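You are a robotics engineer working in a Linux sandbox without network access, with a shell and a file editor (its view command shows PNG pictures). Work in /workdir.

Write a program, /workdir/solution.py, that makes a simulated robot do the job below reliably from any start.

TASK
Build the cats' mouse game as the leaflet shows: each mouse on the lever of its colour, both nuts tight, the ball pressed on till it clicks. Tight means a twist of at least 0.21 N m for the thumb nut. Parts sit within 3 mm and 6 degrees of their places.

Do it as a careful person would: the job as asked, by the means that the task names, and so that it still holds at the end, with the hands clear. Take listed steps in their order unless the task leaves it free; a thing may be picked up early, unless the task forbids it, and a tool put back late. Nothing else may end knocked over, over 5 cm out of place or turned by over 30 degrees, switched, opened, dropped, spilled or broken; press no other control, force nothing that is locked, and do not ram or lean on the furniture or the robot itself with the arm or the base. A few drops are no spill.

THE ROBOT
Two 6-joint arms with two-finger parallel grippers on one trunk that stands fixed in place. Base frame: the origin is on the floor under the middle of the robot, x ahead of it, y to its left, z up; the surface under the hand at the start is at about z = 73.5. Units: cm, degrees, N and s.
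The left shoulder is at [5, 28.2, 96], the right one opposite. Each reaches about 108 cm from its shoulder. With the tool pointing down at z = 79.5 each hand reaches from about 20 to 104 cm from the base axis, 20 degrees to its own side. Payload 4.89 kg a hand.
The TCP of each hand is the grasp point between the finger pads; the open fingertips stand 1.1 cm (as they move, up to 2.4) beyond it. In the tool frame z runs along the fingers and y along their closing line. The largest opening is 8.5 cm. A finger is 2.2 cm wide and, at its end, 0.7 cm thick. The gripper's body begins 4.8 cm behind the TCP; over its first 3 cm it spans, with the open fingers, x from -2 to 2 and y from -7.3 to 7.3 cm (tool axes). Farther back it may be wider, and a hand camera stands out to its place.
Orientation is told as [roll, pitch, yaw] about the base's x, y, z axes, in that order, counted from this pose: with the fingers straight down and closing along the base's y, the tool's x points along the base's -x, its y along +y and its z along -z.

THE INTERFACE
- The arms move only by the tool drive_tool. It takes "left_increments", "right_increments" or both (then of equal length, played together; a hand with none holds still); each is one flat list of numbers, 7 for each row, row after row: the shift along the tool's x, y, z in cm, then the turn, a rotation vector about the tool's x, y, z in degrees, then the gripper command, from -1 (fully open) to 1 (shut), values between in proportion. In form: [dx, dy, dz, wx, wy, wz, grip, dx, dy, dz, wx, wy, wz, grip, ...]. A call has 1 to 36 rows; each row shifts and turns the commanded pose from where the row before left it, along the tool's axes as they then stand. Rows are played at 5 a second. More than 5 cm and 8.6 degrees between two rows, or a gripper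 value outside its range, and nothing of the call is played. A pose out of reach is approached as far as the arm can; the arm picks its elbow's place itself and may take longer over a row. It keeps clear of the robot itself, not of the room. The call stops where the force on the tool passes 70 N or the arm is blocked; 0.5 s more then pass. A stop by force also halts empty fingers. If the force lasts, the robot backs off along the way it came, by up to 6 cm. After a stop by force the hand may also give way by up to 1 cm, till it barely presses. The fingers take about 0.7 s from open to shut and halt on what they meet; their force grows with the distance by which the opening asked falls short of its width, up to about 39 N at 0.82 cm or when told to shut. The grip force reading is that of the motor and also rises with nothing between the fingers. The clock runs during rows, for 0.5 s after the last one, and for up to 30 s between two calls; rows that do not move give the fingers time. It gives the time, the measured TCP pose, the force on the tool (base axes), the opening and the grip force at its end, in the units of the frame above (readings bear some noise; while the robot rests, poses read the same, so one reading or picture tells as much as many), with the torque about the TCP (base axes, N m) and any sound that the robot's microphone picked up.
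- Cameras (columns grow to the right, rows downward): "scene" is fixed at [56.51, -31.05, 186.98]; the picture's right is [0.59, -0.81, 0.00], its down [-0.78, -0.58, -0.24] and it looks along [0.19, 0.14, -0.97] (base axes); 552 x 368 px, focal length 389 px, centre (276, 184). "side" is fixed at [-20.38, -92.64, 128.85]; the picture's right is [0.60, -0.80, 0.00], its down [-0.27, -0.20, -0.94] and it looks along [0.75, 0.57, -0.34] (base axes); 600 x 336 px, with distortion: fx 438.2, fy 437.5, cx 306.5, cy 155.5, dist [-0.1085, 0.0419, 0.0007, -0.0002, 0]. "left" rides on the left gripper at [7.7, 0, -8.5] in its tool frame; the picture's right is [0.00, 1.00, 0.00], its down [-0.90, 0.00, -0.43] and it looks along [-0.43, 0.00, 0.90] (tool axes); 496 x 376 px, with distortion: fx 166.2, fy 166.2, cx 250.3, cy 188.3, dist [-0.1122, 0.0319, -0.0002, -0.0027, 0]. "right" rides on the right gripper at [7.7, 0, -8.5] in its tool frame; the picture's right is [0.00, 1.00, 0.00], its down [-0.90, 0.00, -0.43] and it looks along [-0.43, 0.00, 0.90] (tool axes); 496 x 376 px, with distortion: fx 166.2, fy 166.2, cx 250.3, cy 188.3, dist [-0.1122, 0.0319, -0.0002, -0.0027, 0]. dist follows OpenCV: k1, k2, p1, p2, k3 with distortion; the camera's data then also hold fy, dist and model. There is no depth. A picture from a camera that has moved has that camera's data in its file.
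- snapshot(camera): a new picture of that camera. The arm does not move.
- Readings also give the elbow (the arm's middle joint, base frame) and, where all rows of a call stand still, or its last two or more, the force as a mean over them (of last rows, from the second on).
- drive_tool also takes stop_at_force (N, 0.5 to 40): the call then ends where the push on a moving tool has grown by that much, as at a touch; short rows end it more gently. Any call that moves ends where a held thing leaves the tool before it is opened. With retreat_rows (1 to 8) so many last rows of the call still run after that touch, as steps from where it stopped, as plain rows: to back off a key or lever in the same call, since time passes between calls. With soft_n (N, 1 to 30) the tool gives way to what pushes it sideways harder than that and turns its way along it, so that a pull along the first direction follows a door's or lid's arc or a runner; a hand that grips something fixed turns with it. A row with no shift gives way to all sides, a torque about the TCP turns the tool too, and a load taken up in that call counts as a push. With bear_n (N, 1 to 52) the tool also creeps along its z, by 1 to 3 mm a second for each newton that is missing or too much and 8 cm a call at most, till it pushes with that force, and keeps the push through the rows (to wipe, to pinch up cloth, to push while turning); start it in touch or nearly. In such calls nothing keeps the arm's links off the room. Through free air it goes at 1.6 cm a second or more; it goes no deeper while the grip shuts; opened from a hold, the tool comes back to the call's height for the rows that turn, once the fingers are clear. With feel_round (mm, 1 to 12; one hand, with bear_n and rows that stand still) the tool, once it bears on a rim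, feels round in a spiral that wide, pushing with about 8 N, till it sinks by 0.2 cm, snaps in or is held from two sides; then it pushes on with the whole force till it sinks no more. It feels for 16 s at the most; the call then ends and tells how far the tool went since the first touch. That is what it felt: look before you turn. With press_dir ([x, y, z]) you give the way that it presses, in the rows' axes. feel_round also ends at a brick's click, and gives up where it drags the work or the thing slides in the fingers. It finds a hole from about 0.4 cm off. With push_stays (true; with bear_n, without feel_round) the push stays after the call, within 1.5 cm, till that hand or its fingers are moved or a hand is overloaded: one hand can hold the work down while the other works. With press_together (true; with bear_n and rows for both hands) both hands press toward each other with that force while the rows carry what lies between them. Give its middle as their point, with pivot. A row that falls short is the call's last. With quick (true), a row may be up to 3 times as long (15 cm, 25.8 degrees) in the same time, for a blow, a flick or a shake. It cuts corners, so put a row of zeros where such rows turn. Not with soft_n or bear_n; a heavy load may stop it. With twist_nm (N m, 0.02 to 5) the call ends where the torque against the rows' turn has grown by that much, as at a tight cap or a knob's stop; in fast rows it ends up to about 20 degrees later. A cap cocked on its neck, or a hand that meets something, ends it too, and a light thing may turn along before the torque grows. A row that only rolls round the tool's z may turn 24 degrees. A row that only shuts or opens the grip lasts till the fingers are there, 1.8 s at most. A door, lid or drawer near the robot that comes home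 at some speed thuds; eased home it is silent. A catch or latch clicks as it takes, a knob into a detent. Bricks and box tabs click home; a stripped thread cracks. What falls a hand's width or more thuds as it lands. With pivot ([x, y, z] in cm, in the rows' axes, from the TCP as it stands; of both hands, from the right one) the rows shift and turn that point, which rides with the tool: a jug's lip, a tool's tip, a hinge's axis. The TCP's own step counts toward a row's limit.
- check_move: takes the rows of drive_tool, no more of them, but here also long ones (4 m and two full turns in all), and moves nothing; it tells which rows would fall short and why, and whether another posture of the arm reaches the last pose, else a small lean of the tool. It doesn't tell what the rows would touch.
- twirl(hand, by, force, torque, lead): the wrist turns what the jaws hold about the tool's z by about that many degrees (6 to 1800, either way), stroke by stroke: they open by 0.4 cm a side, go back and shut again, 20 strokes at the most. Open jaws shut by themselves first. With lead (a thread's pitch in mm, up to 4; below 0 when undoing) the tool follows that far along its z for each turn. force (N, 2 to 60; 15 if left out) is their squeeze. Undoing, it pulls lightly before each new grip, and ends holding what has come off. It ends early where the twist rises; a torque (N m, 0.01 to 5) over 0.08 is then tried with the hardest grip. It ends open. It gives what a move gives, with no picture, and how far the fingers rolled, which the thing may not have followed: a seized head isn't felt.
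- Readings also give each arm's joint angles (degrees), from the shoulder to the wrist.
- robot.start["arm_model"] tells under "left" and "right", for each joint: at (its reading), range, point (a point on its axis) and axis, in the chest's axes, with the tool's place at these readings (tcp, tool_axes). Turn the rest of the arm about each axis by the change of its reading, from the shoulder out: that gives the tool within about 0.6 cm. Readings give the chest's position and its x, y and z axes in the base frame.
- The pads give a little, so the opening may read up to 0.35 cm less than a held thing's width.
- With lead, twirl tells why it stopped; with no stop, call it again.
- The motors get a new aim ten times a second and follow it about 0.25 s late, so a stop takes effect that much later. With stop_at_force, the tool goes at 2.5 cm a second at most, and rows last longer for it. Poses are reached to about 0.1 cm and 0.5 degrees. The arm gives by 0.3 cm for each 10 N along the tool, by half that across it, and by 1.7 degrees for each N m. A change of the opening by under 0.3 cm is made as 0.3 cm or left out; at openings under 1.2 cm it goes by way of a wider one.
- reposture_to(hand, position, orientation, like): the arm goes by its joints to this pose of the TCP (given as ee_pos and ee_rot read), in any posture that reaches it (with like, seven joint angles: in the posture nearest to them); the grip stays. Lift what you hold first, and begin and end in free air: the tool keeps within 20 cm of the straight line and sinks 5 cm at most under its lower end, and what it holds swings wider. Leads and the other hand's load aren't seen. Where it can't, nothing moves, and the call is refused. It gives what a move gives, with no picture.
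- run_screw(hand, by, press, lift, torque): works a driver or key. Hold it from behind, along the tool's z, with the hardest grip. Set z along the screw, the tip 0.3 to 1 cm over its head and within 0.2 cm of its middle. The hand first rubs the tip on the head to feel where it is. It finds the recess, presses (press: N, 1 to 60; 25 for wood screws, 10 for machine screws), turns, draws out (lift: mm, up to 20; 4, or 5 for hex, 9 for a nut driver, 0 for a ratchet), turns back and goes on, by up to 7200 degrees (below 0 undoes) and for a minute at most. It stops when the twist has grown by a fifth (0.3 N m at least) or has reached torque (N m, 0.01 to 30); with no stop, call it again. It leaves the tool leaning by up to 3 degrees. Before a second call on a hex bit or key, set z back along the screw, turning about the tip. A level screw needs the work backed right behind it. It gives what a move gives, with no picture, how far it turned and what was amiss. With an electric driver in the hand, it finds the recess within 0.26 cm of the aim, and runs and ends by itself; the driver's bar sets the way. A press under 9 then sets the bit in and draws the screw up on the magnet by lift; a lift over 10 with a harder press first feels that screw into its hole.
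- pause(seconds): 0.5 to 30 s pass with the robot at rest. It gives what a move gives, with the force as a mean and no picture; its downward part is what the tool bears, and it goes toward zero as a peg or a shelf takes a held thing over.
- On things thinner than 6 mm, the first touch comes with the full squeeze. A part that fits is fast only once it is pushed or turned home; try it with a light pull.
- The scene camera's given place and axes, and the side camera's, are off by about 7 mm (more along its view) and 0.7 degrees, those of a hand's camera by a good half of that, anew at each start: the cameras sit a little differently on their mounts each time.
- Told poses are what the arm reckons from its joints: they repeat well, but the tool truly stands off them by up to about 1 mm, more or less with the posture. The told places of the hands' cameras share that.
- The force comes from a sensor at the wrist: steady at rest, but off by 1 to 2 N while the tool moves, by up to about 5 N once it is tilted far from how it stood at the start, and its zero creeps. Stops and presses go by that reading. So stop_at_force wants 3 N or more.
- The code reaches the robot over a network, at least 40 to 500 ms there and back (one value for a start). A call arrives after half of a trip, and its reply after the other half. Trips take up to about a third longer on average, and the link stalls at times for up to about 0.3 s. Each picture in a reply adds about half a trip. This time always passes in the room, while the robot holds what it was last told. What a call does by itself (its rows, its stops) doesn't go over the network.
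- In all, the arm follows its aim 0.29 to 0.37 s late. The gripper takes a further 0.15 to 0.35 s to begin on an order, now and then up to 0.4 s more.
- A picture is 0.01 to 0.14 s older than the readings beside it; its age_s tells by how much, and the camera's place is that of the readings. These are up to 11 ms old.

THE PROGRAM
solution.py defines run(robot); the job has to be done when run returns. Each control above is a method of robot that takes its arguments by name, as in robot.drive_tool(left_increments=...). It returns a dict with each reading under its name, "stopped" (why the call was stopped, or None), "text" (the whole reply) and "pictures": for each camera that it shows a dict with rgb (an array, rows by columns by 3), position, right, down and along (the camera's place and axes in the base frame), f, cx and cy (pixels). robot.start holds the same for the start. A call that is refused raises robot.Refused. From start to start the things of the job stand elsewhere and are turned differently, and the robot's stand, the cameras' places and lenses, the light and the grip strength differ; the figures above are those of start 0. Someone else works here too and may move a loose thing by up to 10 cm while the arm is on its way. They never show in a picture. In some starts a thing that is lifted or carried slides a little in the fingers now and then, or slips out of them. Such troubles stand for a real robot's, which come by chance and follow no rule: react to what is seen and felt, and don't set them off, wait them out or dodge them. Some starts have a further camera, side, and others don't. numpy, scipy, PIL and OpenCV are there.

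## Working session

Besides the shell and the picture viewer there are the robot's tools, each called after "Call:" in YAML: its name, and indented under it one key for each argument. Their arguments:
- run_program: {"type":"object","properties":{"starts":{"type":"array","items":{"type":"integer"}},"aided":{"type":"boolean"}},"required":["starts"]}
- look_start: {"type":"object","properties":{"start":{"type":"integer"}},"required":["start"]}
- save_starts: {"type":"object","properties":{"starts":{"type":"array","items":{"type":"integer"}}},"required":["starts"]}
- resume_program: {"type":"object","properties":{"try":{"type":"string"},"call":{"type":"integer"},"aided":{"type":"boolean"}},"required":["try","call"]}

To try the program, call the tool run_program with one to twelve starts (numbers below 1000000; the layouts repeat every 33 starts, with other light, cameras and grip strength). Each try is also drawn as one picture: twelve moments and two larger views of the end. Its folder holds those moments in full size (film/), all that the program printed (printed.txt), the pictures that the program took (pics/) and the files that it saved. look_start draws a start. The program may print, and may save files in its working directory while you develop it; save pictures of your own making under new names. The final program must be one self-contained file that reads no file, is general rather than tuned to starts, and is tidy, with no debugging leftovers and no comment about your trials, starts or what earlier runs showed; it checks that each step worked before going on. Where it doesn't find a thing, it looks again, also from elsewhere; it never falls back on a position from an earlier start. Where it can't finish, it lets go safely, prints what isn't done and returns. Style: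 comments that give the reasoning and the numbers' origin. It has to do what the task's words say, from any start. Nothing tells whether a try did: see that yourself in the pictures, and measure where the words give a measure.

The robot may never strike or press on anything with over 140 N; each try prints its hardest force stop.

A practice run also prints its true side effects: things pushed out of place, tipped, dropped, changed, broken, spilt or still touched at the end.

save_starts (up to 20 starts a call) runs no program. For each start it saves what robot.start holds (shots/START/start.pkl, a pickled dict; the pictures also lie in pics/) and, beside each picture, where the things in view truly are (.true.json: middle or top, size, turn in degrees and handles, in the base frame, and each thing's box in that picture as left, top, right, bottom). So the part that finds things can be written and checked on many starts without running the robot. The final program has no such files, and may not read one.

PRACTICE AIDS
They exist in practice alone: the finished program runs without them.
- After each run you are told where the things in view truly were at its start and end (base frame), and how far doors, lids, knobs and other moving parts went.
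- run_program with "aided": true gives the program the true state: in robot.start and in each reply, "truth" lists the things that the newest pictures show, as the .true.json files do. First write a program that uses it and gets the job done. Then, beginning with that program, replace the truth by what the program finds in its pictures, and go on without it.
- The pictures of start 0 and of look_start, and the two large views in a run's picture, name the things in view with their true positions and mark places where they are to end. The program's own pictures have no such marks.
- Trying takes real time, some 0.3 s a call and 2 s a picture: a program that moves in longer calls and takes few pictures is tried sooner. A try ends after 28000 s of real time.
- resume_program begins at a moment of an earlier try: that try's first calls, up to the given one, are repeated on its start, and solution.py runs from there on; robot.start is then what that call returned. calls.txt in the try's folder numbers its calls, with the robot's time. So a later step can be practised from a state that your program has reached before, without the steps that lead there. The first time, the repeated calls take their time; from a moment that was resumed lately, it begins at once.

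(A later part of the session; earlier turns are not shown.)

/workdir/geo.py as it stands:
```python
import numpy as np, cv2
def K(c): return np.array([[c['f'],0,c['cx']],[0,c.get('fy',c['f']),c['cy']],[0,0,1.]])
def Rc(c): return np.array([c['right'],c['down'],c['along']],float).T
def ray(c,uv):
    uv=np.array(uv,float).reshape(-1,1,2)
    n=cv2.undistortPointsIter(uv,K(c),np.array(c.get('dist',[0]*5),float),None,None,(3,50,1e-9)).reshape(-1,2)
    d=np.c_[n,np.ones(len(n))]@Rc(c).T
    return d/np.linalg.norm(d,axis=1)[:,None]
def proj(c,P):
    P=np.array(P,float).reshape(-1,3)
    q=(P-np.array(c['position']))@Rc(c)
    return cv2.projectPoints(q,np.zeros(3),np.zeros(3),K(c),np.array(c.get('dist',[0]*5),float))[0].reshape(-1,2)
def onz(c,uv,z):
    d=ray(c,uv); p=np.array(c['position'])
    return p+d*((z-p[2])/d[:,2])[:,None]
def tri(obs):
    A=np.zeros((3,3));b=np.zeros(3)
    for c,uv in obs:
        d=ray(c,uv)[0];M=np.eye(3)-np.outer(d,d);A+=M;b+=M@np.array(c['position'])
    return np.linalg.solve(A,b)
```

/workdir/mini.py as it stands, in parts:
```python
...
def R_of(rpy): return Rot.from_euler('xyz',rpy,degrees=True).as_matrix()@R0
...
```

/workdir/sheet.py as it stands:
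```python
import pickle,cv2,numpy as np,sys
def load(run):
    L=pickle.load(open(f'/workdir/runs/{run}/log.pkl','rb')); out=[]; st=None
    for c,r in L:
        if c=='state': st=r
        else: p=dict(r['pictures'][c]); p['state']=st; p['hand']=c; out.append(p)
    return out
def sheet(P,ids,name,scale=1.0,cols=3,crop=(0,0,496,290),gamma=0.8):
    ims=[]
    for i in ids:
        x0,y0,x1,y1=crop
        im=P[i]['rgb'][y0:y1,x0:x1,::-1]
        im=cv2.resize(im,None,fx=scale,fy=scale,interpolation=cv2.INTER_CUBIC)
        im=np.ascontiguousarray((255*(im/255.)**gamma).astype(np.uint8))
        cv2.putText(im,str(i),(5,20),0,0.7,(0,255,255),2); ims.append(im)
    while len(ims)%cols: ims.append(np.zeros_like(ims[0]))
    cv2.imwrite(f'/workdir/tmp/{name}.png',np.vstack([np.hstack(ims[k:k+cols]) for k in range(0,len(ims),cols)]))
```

View /workdir/tmp/a.png

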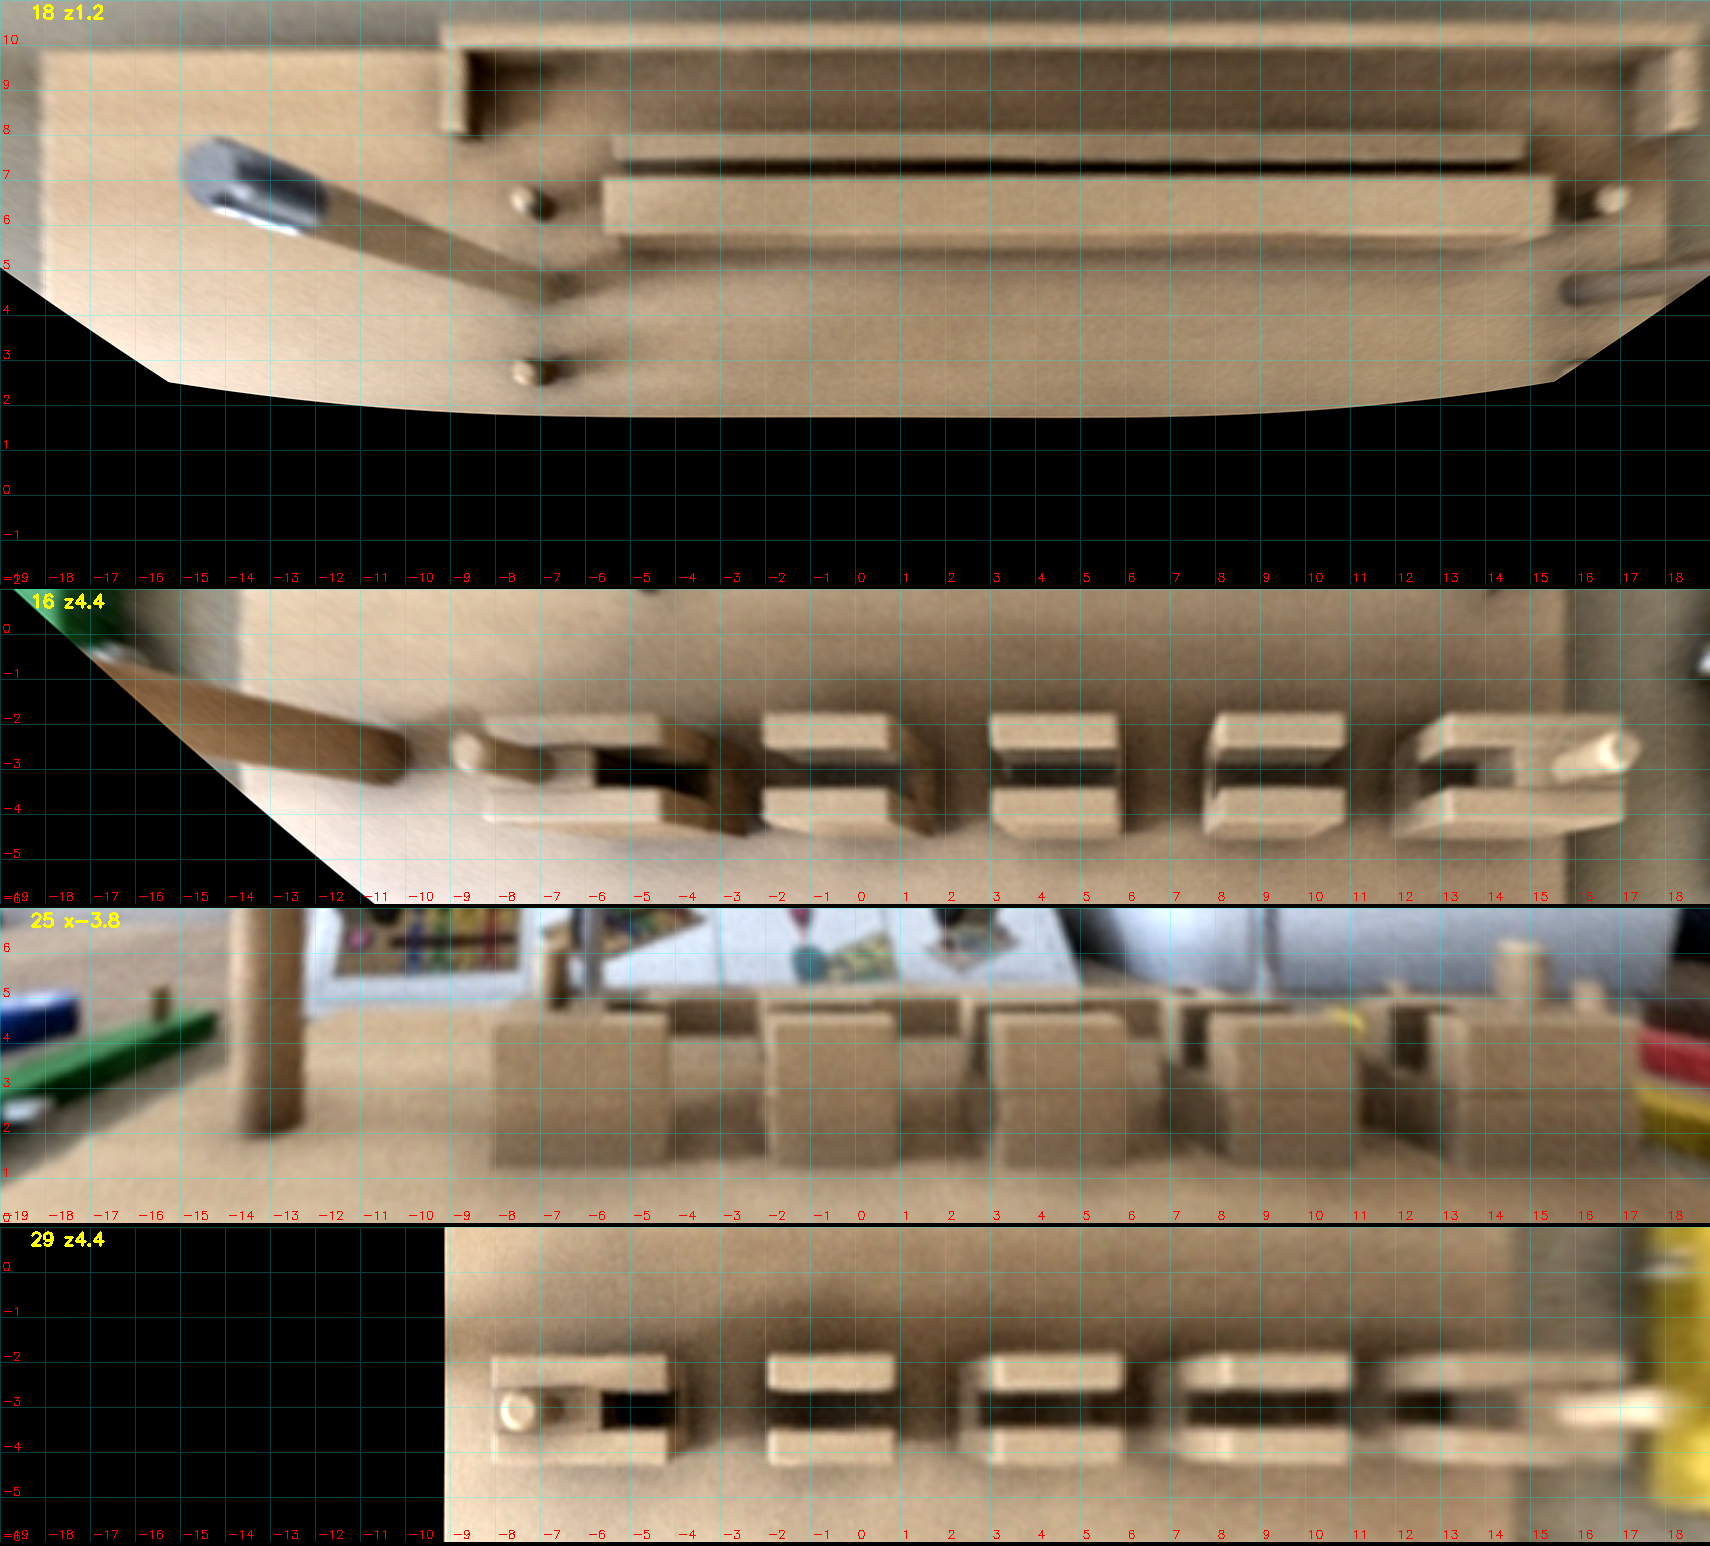

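```bash
cd /workdir && python3 - <<'E'
import pickle,numpy as np
from mini import R_of
from geo import Rc
from scipy.spatial.transform import Rotation as Rot
for h in ('left','right'):
    A=[];D=[]
    for i in range(33):
        s=pickle.load(open(f'shots/{i}/start.pkl','rb'));p=s['pictures'][h];R=R_of(s[h+'_ee_rot'])
        M=R.T@Rc(p)
        A.append([*R.T@(p['position']-np.array(s[h+'_ee_pos'])),*M[:,0],*M[:,2]]);D.append([p['f'],p['fy'],p['cx'],p['cy'],*p['dist']])
    print(np.round(np.mean(A,0),4),np.round(np.std(A,0),4)); print(np.min(D,0),np.max(D,0))
for i in range(33):
    s=pickle.load(open(f'shots/{i}/start.pkl','rb'))
    print(i,[np.round(s['pictures'][h]['rgb'][120:220].mean((0,1))).astype(int).tolist() for h in ('left','right')],end=' | ')
E
python3 - <<'E'
import pickle,numpy as np,cv2
ims=[]
for i in range(0,24,2):
    s=pickle.load(open(f'/workdir/shots/{i}/start.pkl','rb'));im=s['pictures']['right']['rgb'][110:290,90:430,::-1]
    im=cv2.resize(im,None,fx=1.7,fy=1.7,interpolation=cv2.INTER_CUBIC);cv2.putText(im,str(i),(5,20),0,0.7,(0,255,255),2);ims.append(im)
cv2.imwrite('/workdir/tmp/a.png',np.vstack([np.hstack(ims[k:k+3]) for k in range(0,12,3)]))
E
```

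```text
[ 7.6758e+00  5.4000e-03 -8.4292e+00 -0.0000e+00  1.0000e+00  6.0000e-04
 -4.3020e-01 -5.0000e-04  9.0270e-01] [0.0202 0.0172 0.0268 0.0009 0.     0.0008 0.0009 0.0008 0.0004]
[ 1.662e+02  1.662e+02  2.503e+02  1.883e+02 -1.122e-01  3.190e-02
 -2.000e-04 -2.700e-03  0.000e+00] [ 1.662e+02  1.662e+02  2.503e+02  1.883e+02 -1.122e-01  3.190e-02
 -2.000e-04 -2.700e-03  0.000e+00]
[ 7.6729e+00  2.6000e-03 -8.4212e+00 -1.0000e-04  1.0000e+00  4.0000e-04
 -4.3020e-01 -4.0000e-04  9.0270e-01] [0.0427 0.0375 0.045  0.0007 0.     0.0007 0.001  0.0007 0.0005]
[ 1.662e+02  1.662e+02  2.503e+02  1.883e+02 -1.122e-01  3.190e-02
 -2.000e-04 -2.700e-03  0.000e+00] [ 1.662e+02  1.662e+02  2.503e+02  1.883e+02 -1.122e-01  3.190e-02
 -2.000e-04 -2.700e-03  0.000e+00]
0 [[89, 80, 71], [103, 96, 85]] | 1 [[84, 71, 58], [106, 100, 87]] | 2 [[107, 93, 76], [95, 83, 67]] | 3 [[103, 81, 61], [109, 91, 72]] | 4 [[90, 79, 65], [113, 103, 89]] | 5 [[87, 73, 59], [136, 124, 104]] | 6 [[81, 73, 60], [118, 108, 86]] | 7 [[140, 127, 112], [110, 95, 78]] | 8 [[69, 94, 101], [122, 118, 104]] | 9 [[96, 82, 66], [99, 83, 68]] | 10 [[107, 103, 92], [149, 130, 110]] | 11 [[91, 81, 65], [106, 89, 68]] | 12 [[95, 84, 70], [116, 101, 84]] | 13 [[109, 97, 79], [127, 117, 99]] | 14 [[91, 78, 62], [94, 92, 81]] | 15 [[108, 99, 86], [128, 123, 110]] | 16 [[88, 76, 62], [111, 97, 81]] | 17 [[116, 102, 85], [138, 125, 108]] | 18 [[94, 82, 68], [139, 127, 111]] | 19 [[93, 86, 74], [97, 93, 83]] | 20 [[98, 95, 90], [121, 107, 91]] | 21 [[93, 93, 87], [79, 69, 57]] | 22 [[97, 94, 83], [96, 87, 74]] | 23 [[95, 85, 75], [113, 105, 93]] | 24 [[99, 84, 68], [97, 83, 67]] | 25 [[99, 91, 80], [113, 111, 101]] | 26 [[109, 104, 90], [110, 99, 79]] | 27 [[71, 64, 53], [100, 91, 82]] | 28 [[110, 104, 88], [95, 84, 65]] |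 29 [[93, 79, 64], [83, 69, 52]] | 30 [[90, 83, 71], [82, 71, 56]] | 31 [[78, 62, 45], [97, 81, 63]] | 32 [[123, 108, 93], [106, 95, 79]] | 
```

View /workdir/tmp/a.png

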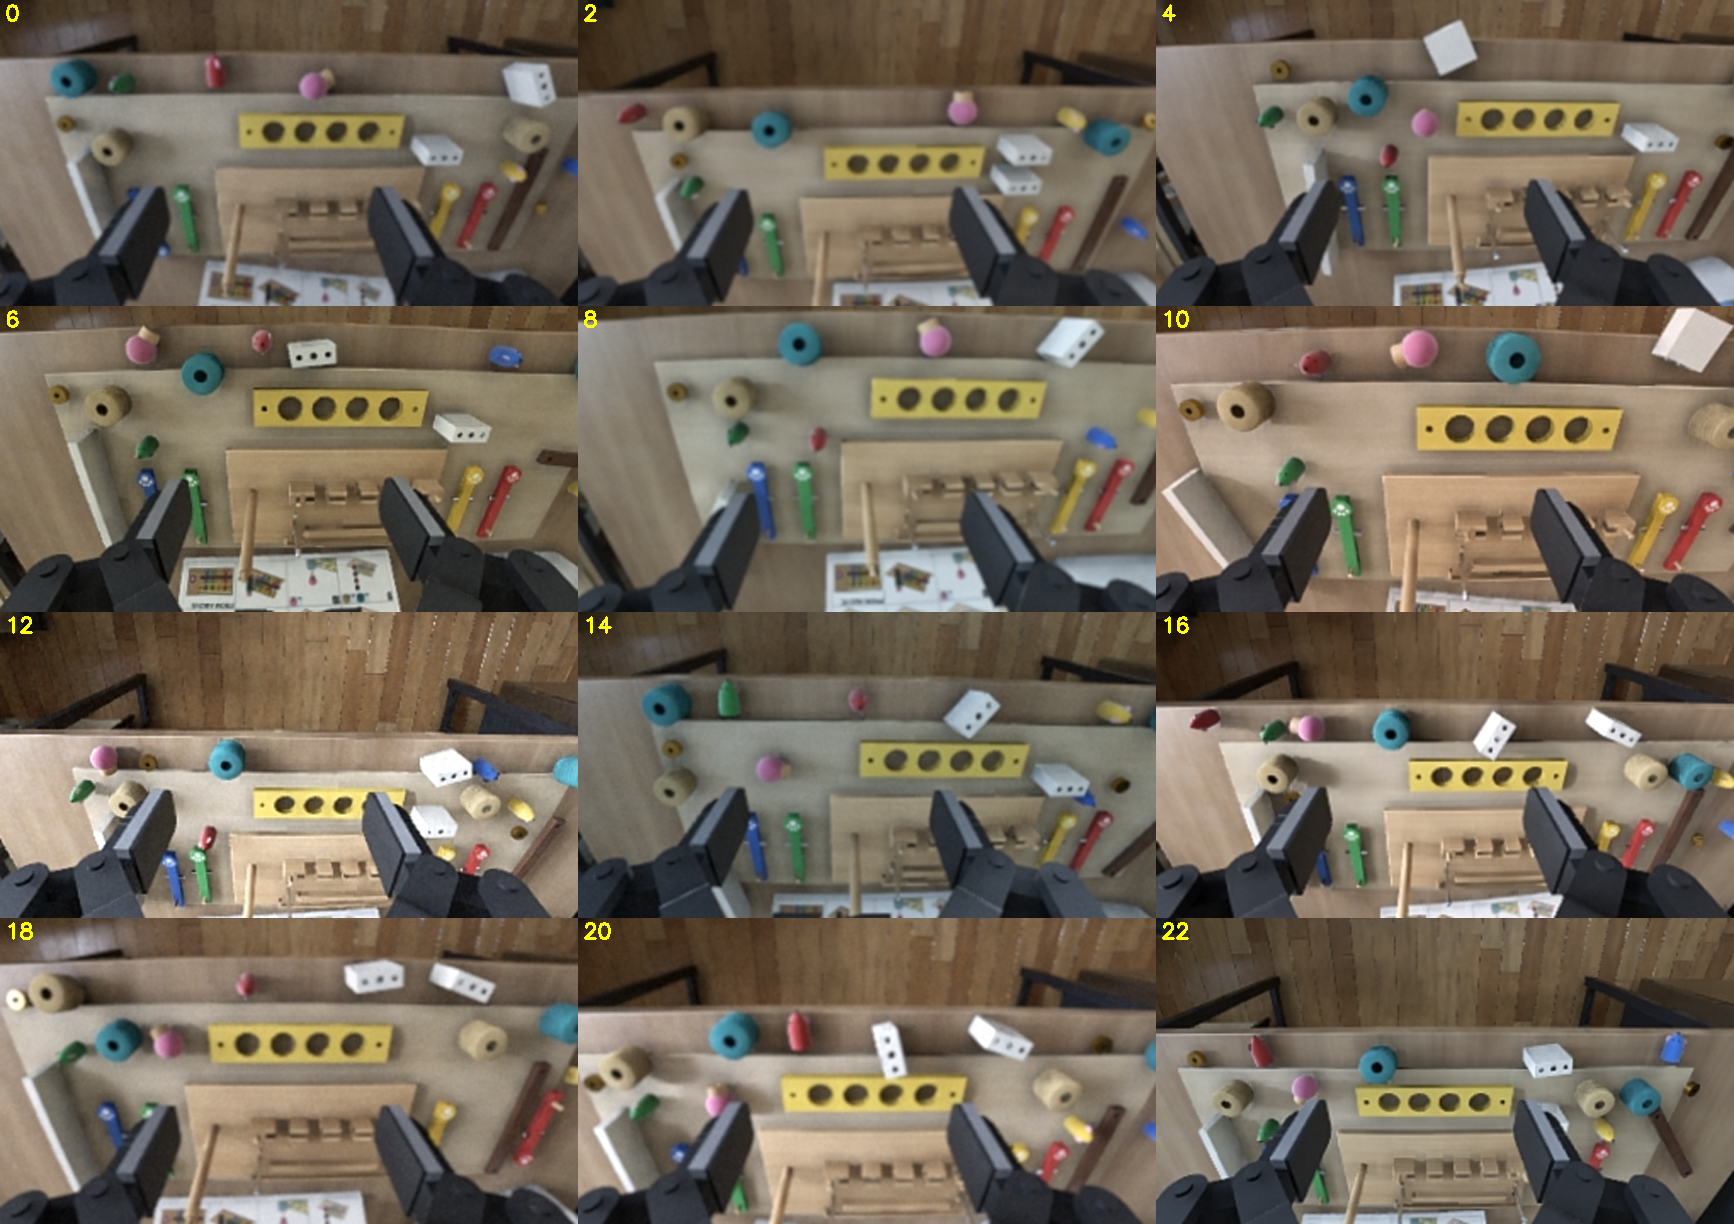

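```bash
cd /workdir && python3 - <<'E'
from sheet import *
from geo import Rc
from mini import R_of
from scipy.spatial.transform import Rotation as Rot
P=load('006_start0')
M=np.array([[0,1,0],[-.9027,0,-.4302],[-.4302,0,.9027]]).T; c=np.array([7.674,0,-8.425])
for p in P[::2]:
    R=Rc(p)@M.T; t=p['position']-R@c; s=p['state']
    cmd=np.round(np.array(s['right_ee_pos'])*2)/2; rc=np.round(np.array(s['right_ee_rot'])/5)*5
    print(np.round(t-cmd,2),np.round(Rot.from_matrix(R@R_of(rc).T).as_rotvec(degrees=True),2),'  ee',np.round(s['right_ee_pos']-cmd,2),np.round(s['right_ee_rot']-rc,1))
E
```

```text
[ 0.02 -0.06  0.  ] [ 0.02  0.15 -0.1 ]   ee [-0.03 -0.02  0.04] [0.  0.2 0. ]
[ 0.15 -0.02  0.09] [ 0.07  0.22 -0.1 ]   ee [0.08 0.01 0.09] [ 0.1 -0.1  0. ]
[ 0.06 -0.03 -0.03] [0.02 0.03 0.02]   ee [ 0.04 -0.02  0.01] [0.  0.  0.1]
[0.07 0.04 0.05] [-0.06  0.19  0.06]   ee [0.04 0.03 0.07] [-0.1 -0.1  0.1]
[0.06 0.01 0.03] [ 0.13  0.2  -0.14]   ee [0.02 0.03 0.03] [0.1 0.1 0. ]
[ 0.02 -0.01  0.04] [-0.25 -0.07  0.06]   ee [ 0.02 -0.04  0.02] [-0.3 -0.1  0.3]
[0.01 0.01 0.04] [-0.24  0.05 -0.09]   ee [0.   0.07 0.02] [-0.2  0.   0. ]
[0.02 0.03 0.02] [-0.28  0.08 -0.05]   ee [-0.03  0.01  0.05] [-0.3  0.   0. ]
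[ 0.07 -0.02  0.04] [ 0.    0.04 -0.08]   ee [0.04 0.05 0.04] [0. 0. 0.]
[ 0.08 -0.05  0.04] [ 0.1   0.23 -0.02]   ee [ 0.05 -0.04  0.05] [0.1 0.2 0.1]
[ 0.07 -0.01  0.07] [ 0.05 -0.05  0.03]   ee [ 0.06 -0.01  0.01] [ 0.1 -0.1  0.1]
[ 0.04 -0.03  0.01] [-0.07  0.17  0.12]   ee [0.03 0.   0.05] [-0.1  0.1  0.3]
[ 0.01 -0.    0.  ] [-0.09 -0.02 -0.05]   ee [0.   0.05 0.05] [-0.2 -0.1  0.2]
[ 0.06 -0.03  0.06] [-0.06 -0.03 -0.02]   ee [0.07 0.03 0.09] [ 0.  -0.1  0.1]
[ 0.06 -0.03  0.07] [-0.15  0.23 -0.07]   ee [ 0.01 -0.01  0.09] [0.2 0.2 0. ]
[ 0.09 -0.05  0.04] [-0.19  0.25 -0.11]   ee [-0.01 -0.02  0.09] [0.2 0.3 0. ]
[ 0.02 -0.05  0.08] [-0.23  0.19 -0.15]   ee [-0.01 -0.04  0.08] [-0.3 -0.1 -0.1]
[ 0.05 -0.04  0.12] [-0.18  0.08  0.01]   ee [ 0.01 -0.03  0.12] [ 0.  -0.2  0.1]
[ 0.04 -0.05  0.11] [ 0.17  0.03 -0.19]   ee [ 0.01 -0.03  0.05] [ 0.1  0.1 -0.1]
[ 0.02 -0.07  0.08] [-0.15 -0.1   0.03]   ee [ 0.02 -0.05  0.11] [-0.1 -0.1  0.2]
[ 0.04 -0.05  0.1 ] [ 0.28  0.07 -0.05]   ee [ 0.   -0.03  0.13] [ 0.3  0.  -0.1]
[ 0.14 -0.08  0.1 ] [ 0.03  0.2  -0.13]   ee [ 0.07 -0.06  0.1 ] [0.1 0.  0. ]
[ 0.09 -0.06  0.13] [-0.09 -0.14 -0.22]   ee [ 0.06 -0.01  0.11] [-0.2 -0.1 -0.1]
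[-0.01 -0.07  0.13] [ 0.12  0.01 -0.16]   ee [-0.02 -0.08  0.1 ] [ 0.1  0.  -0.1]
[ 0.05 -0.01  0.08] [-0.05 -0.03 -0.14]   ee [-0.01 -0.04  0.1 ] [ 0.  -0.1  0. ]
[ 0.01 -0.09  0.08] [-0.05 -0.07 -0.26]   ee [ 0.   -0.06  0.09] [-0.1 -0.2 -0.2]
[ 0.03 -0.01  0.16] [ 0.06  0.06 -0.17]   ee [ 0.   -0.01  0.17] [ 0.1  0.  -0.1]
[ 0.02 -0.04  0.13] [-0.03  0.04 -0.18]   ee [0.02 0.   0.18] [-0.1  0.  -0.1]
[0.05 0.   0.1 ] [-0.1  -0.01  0.02]   ee [ 0.03 -0.04  0.11] [ 0.1 -0.1  0.1]
```

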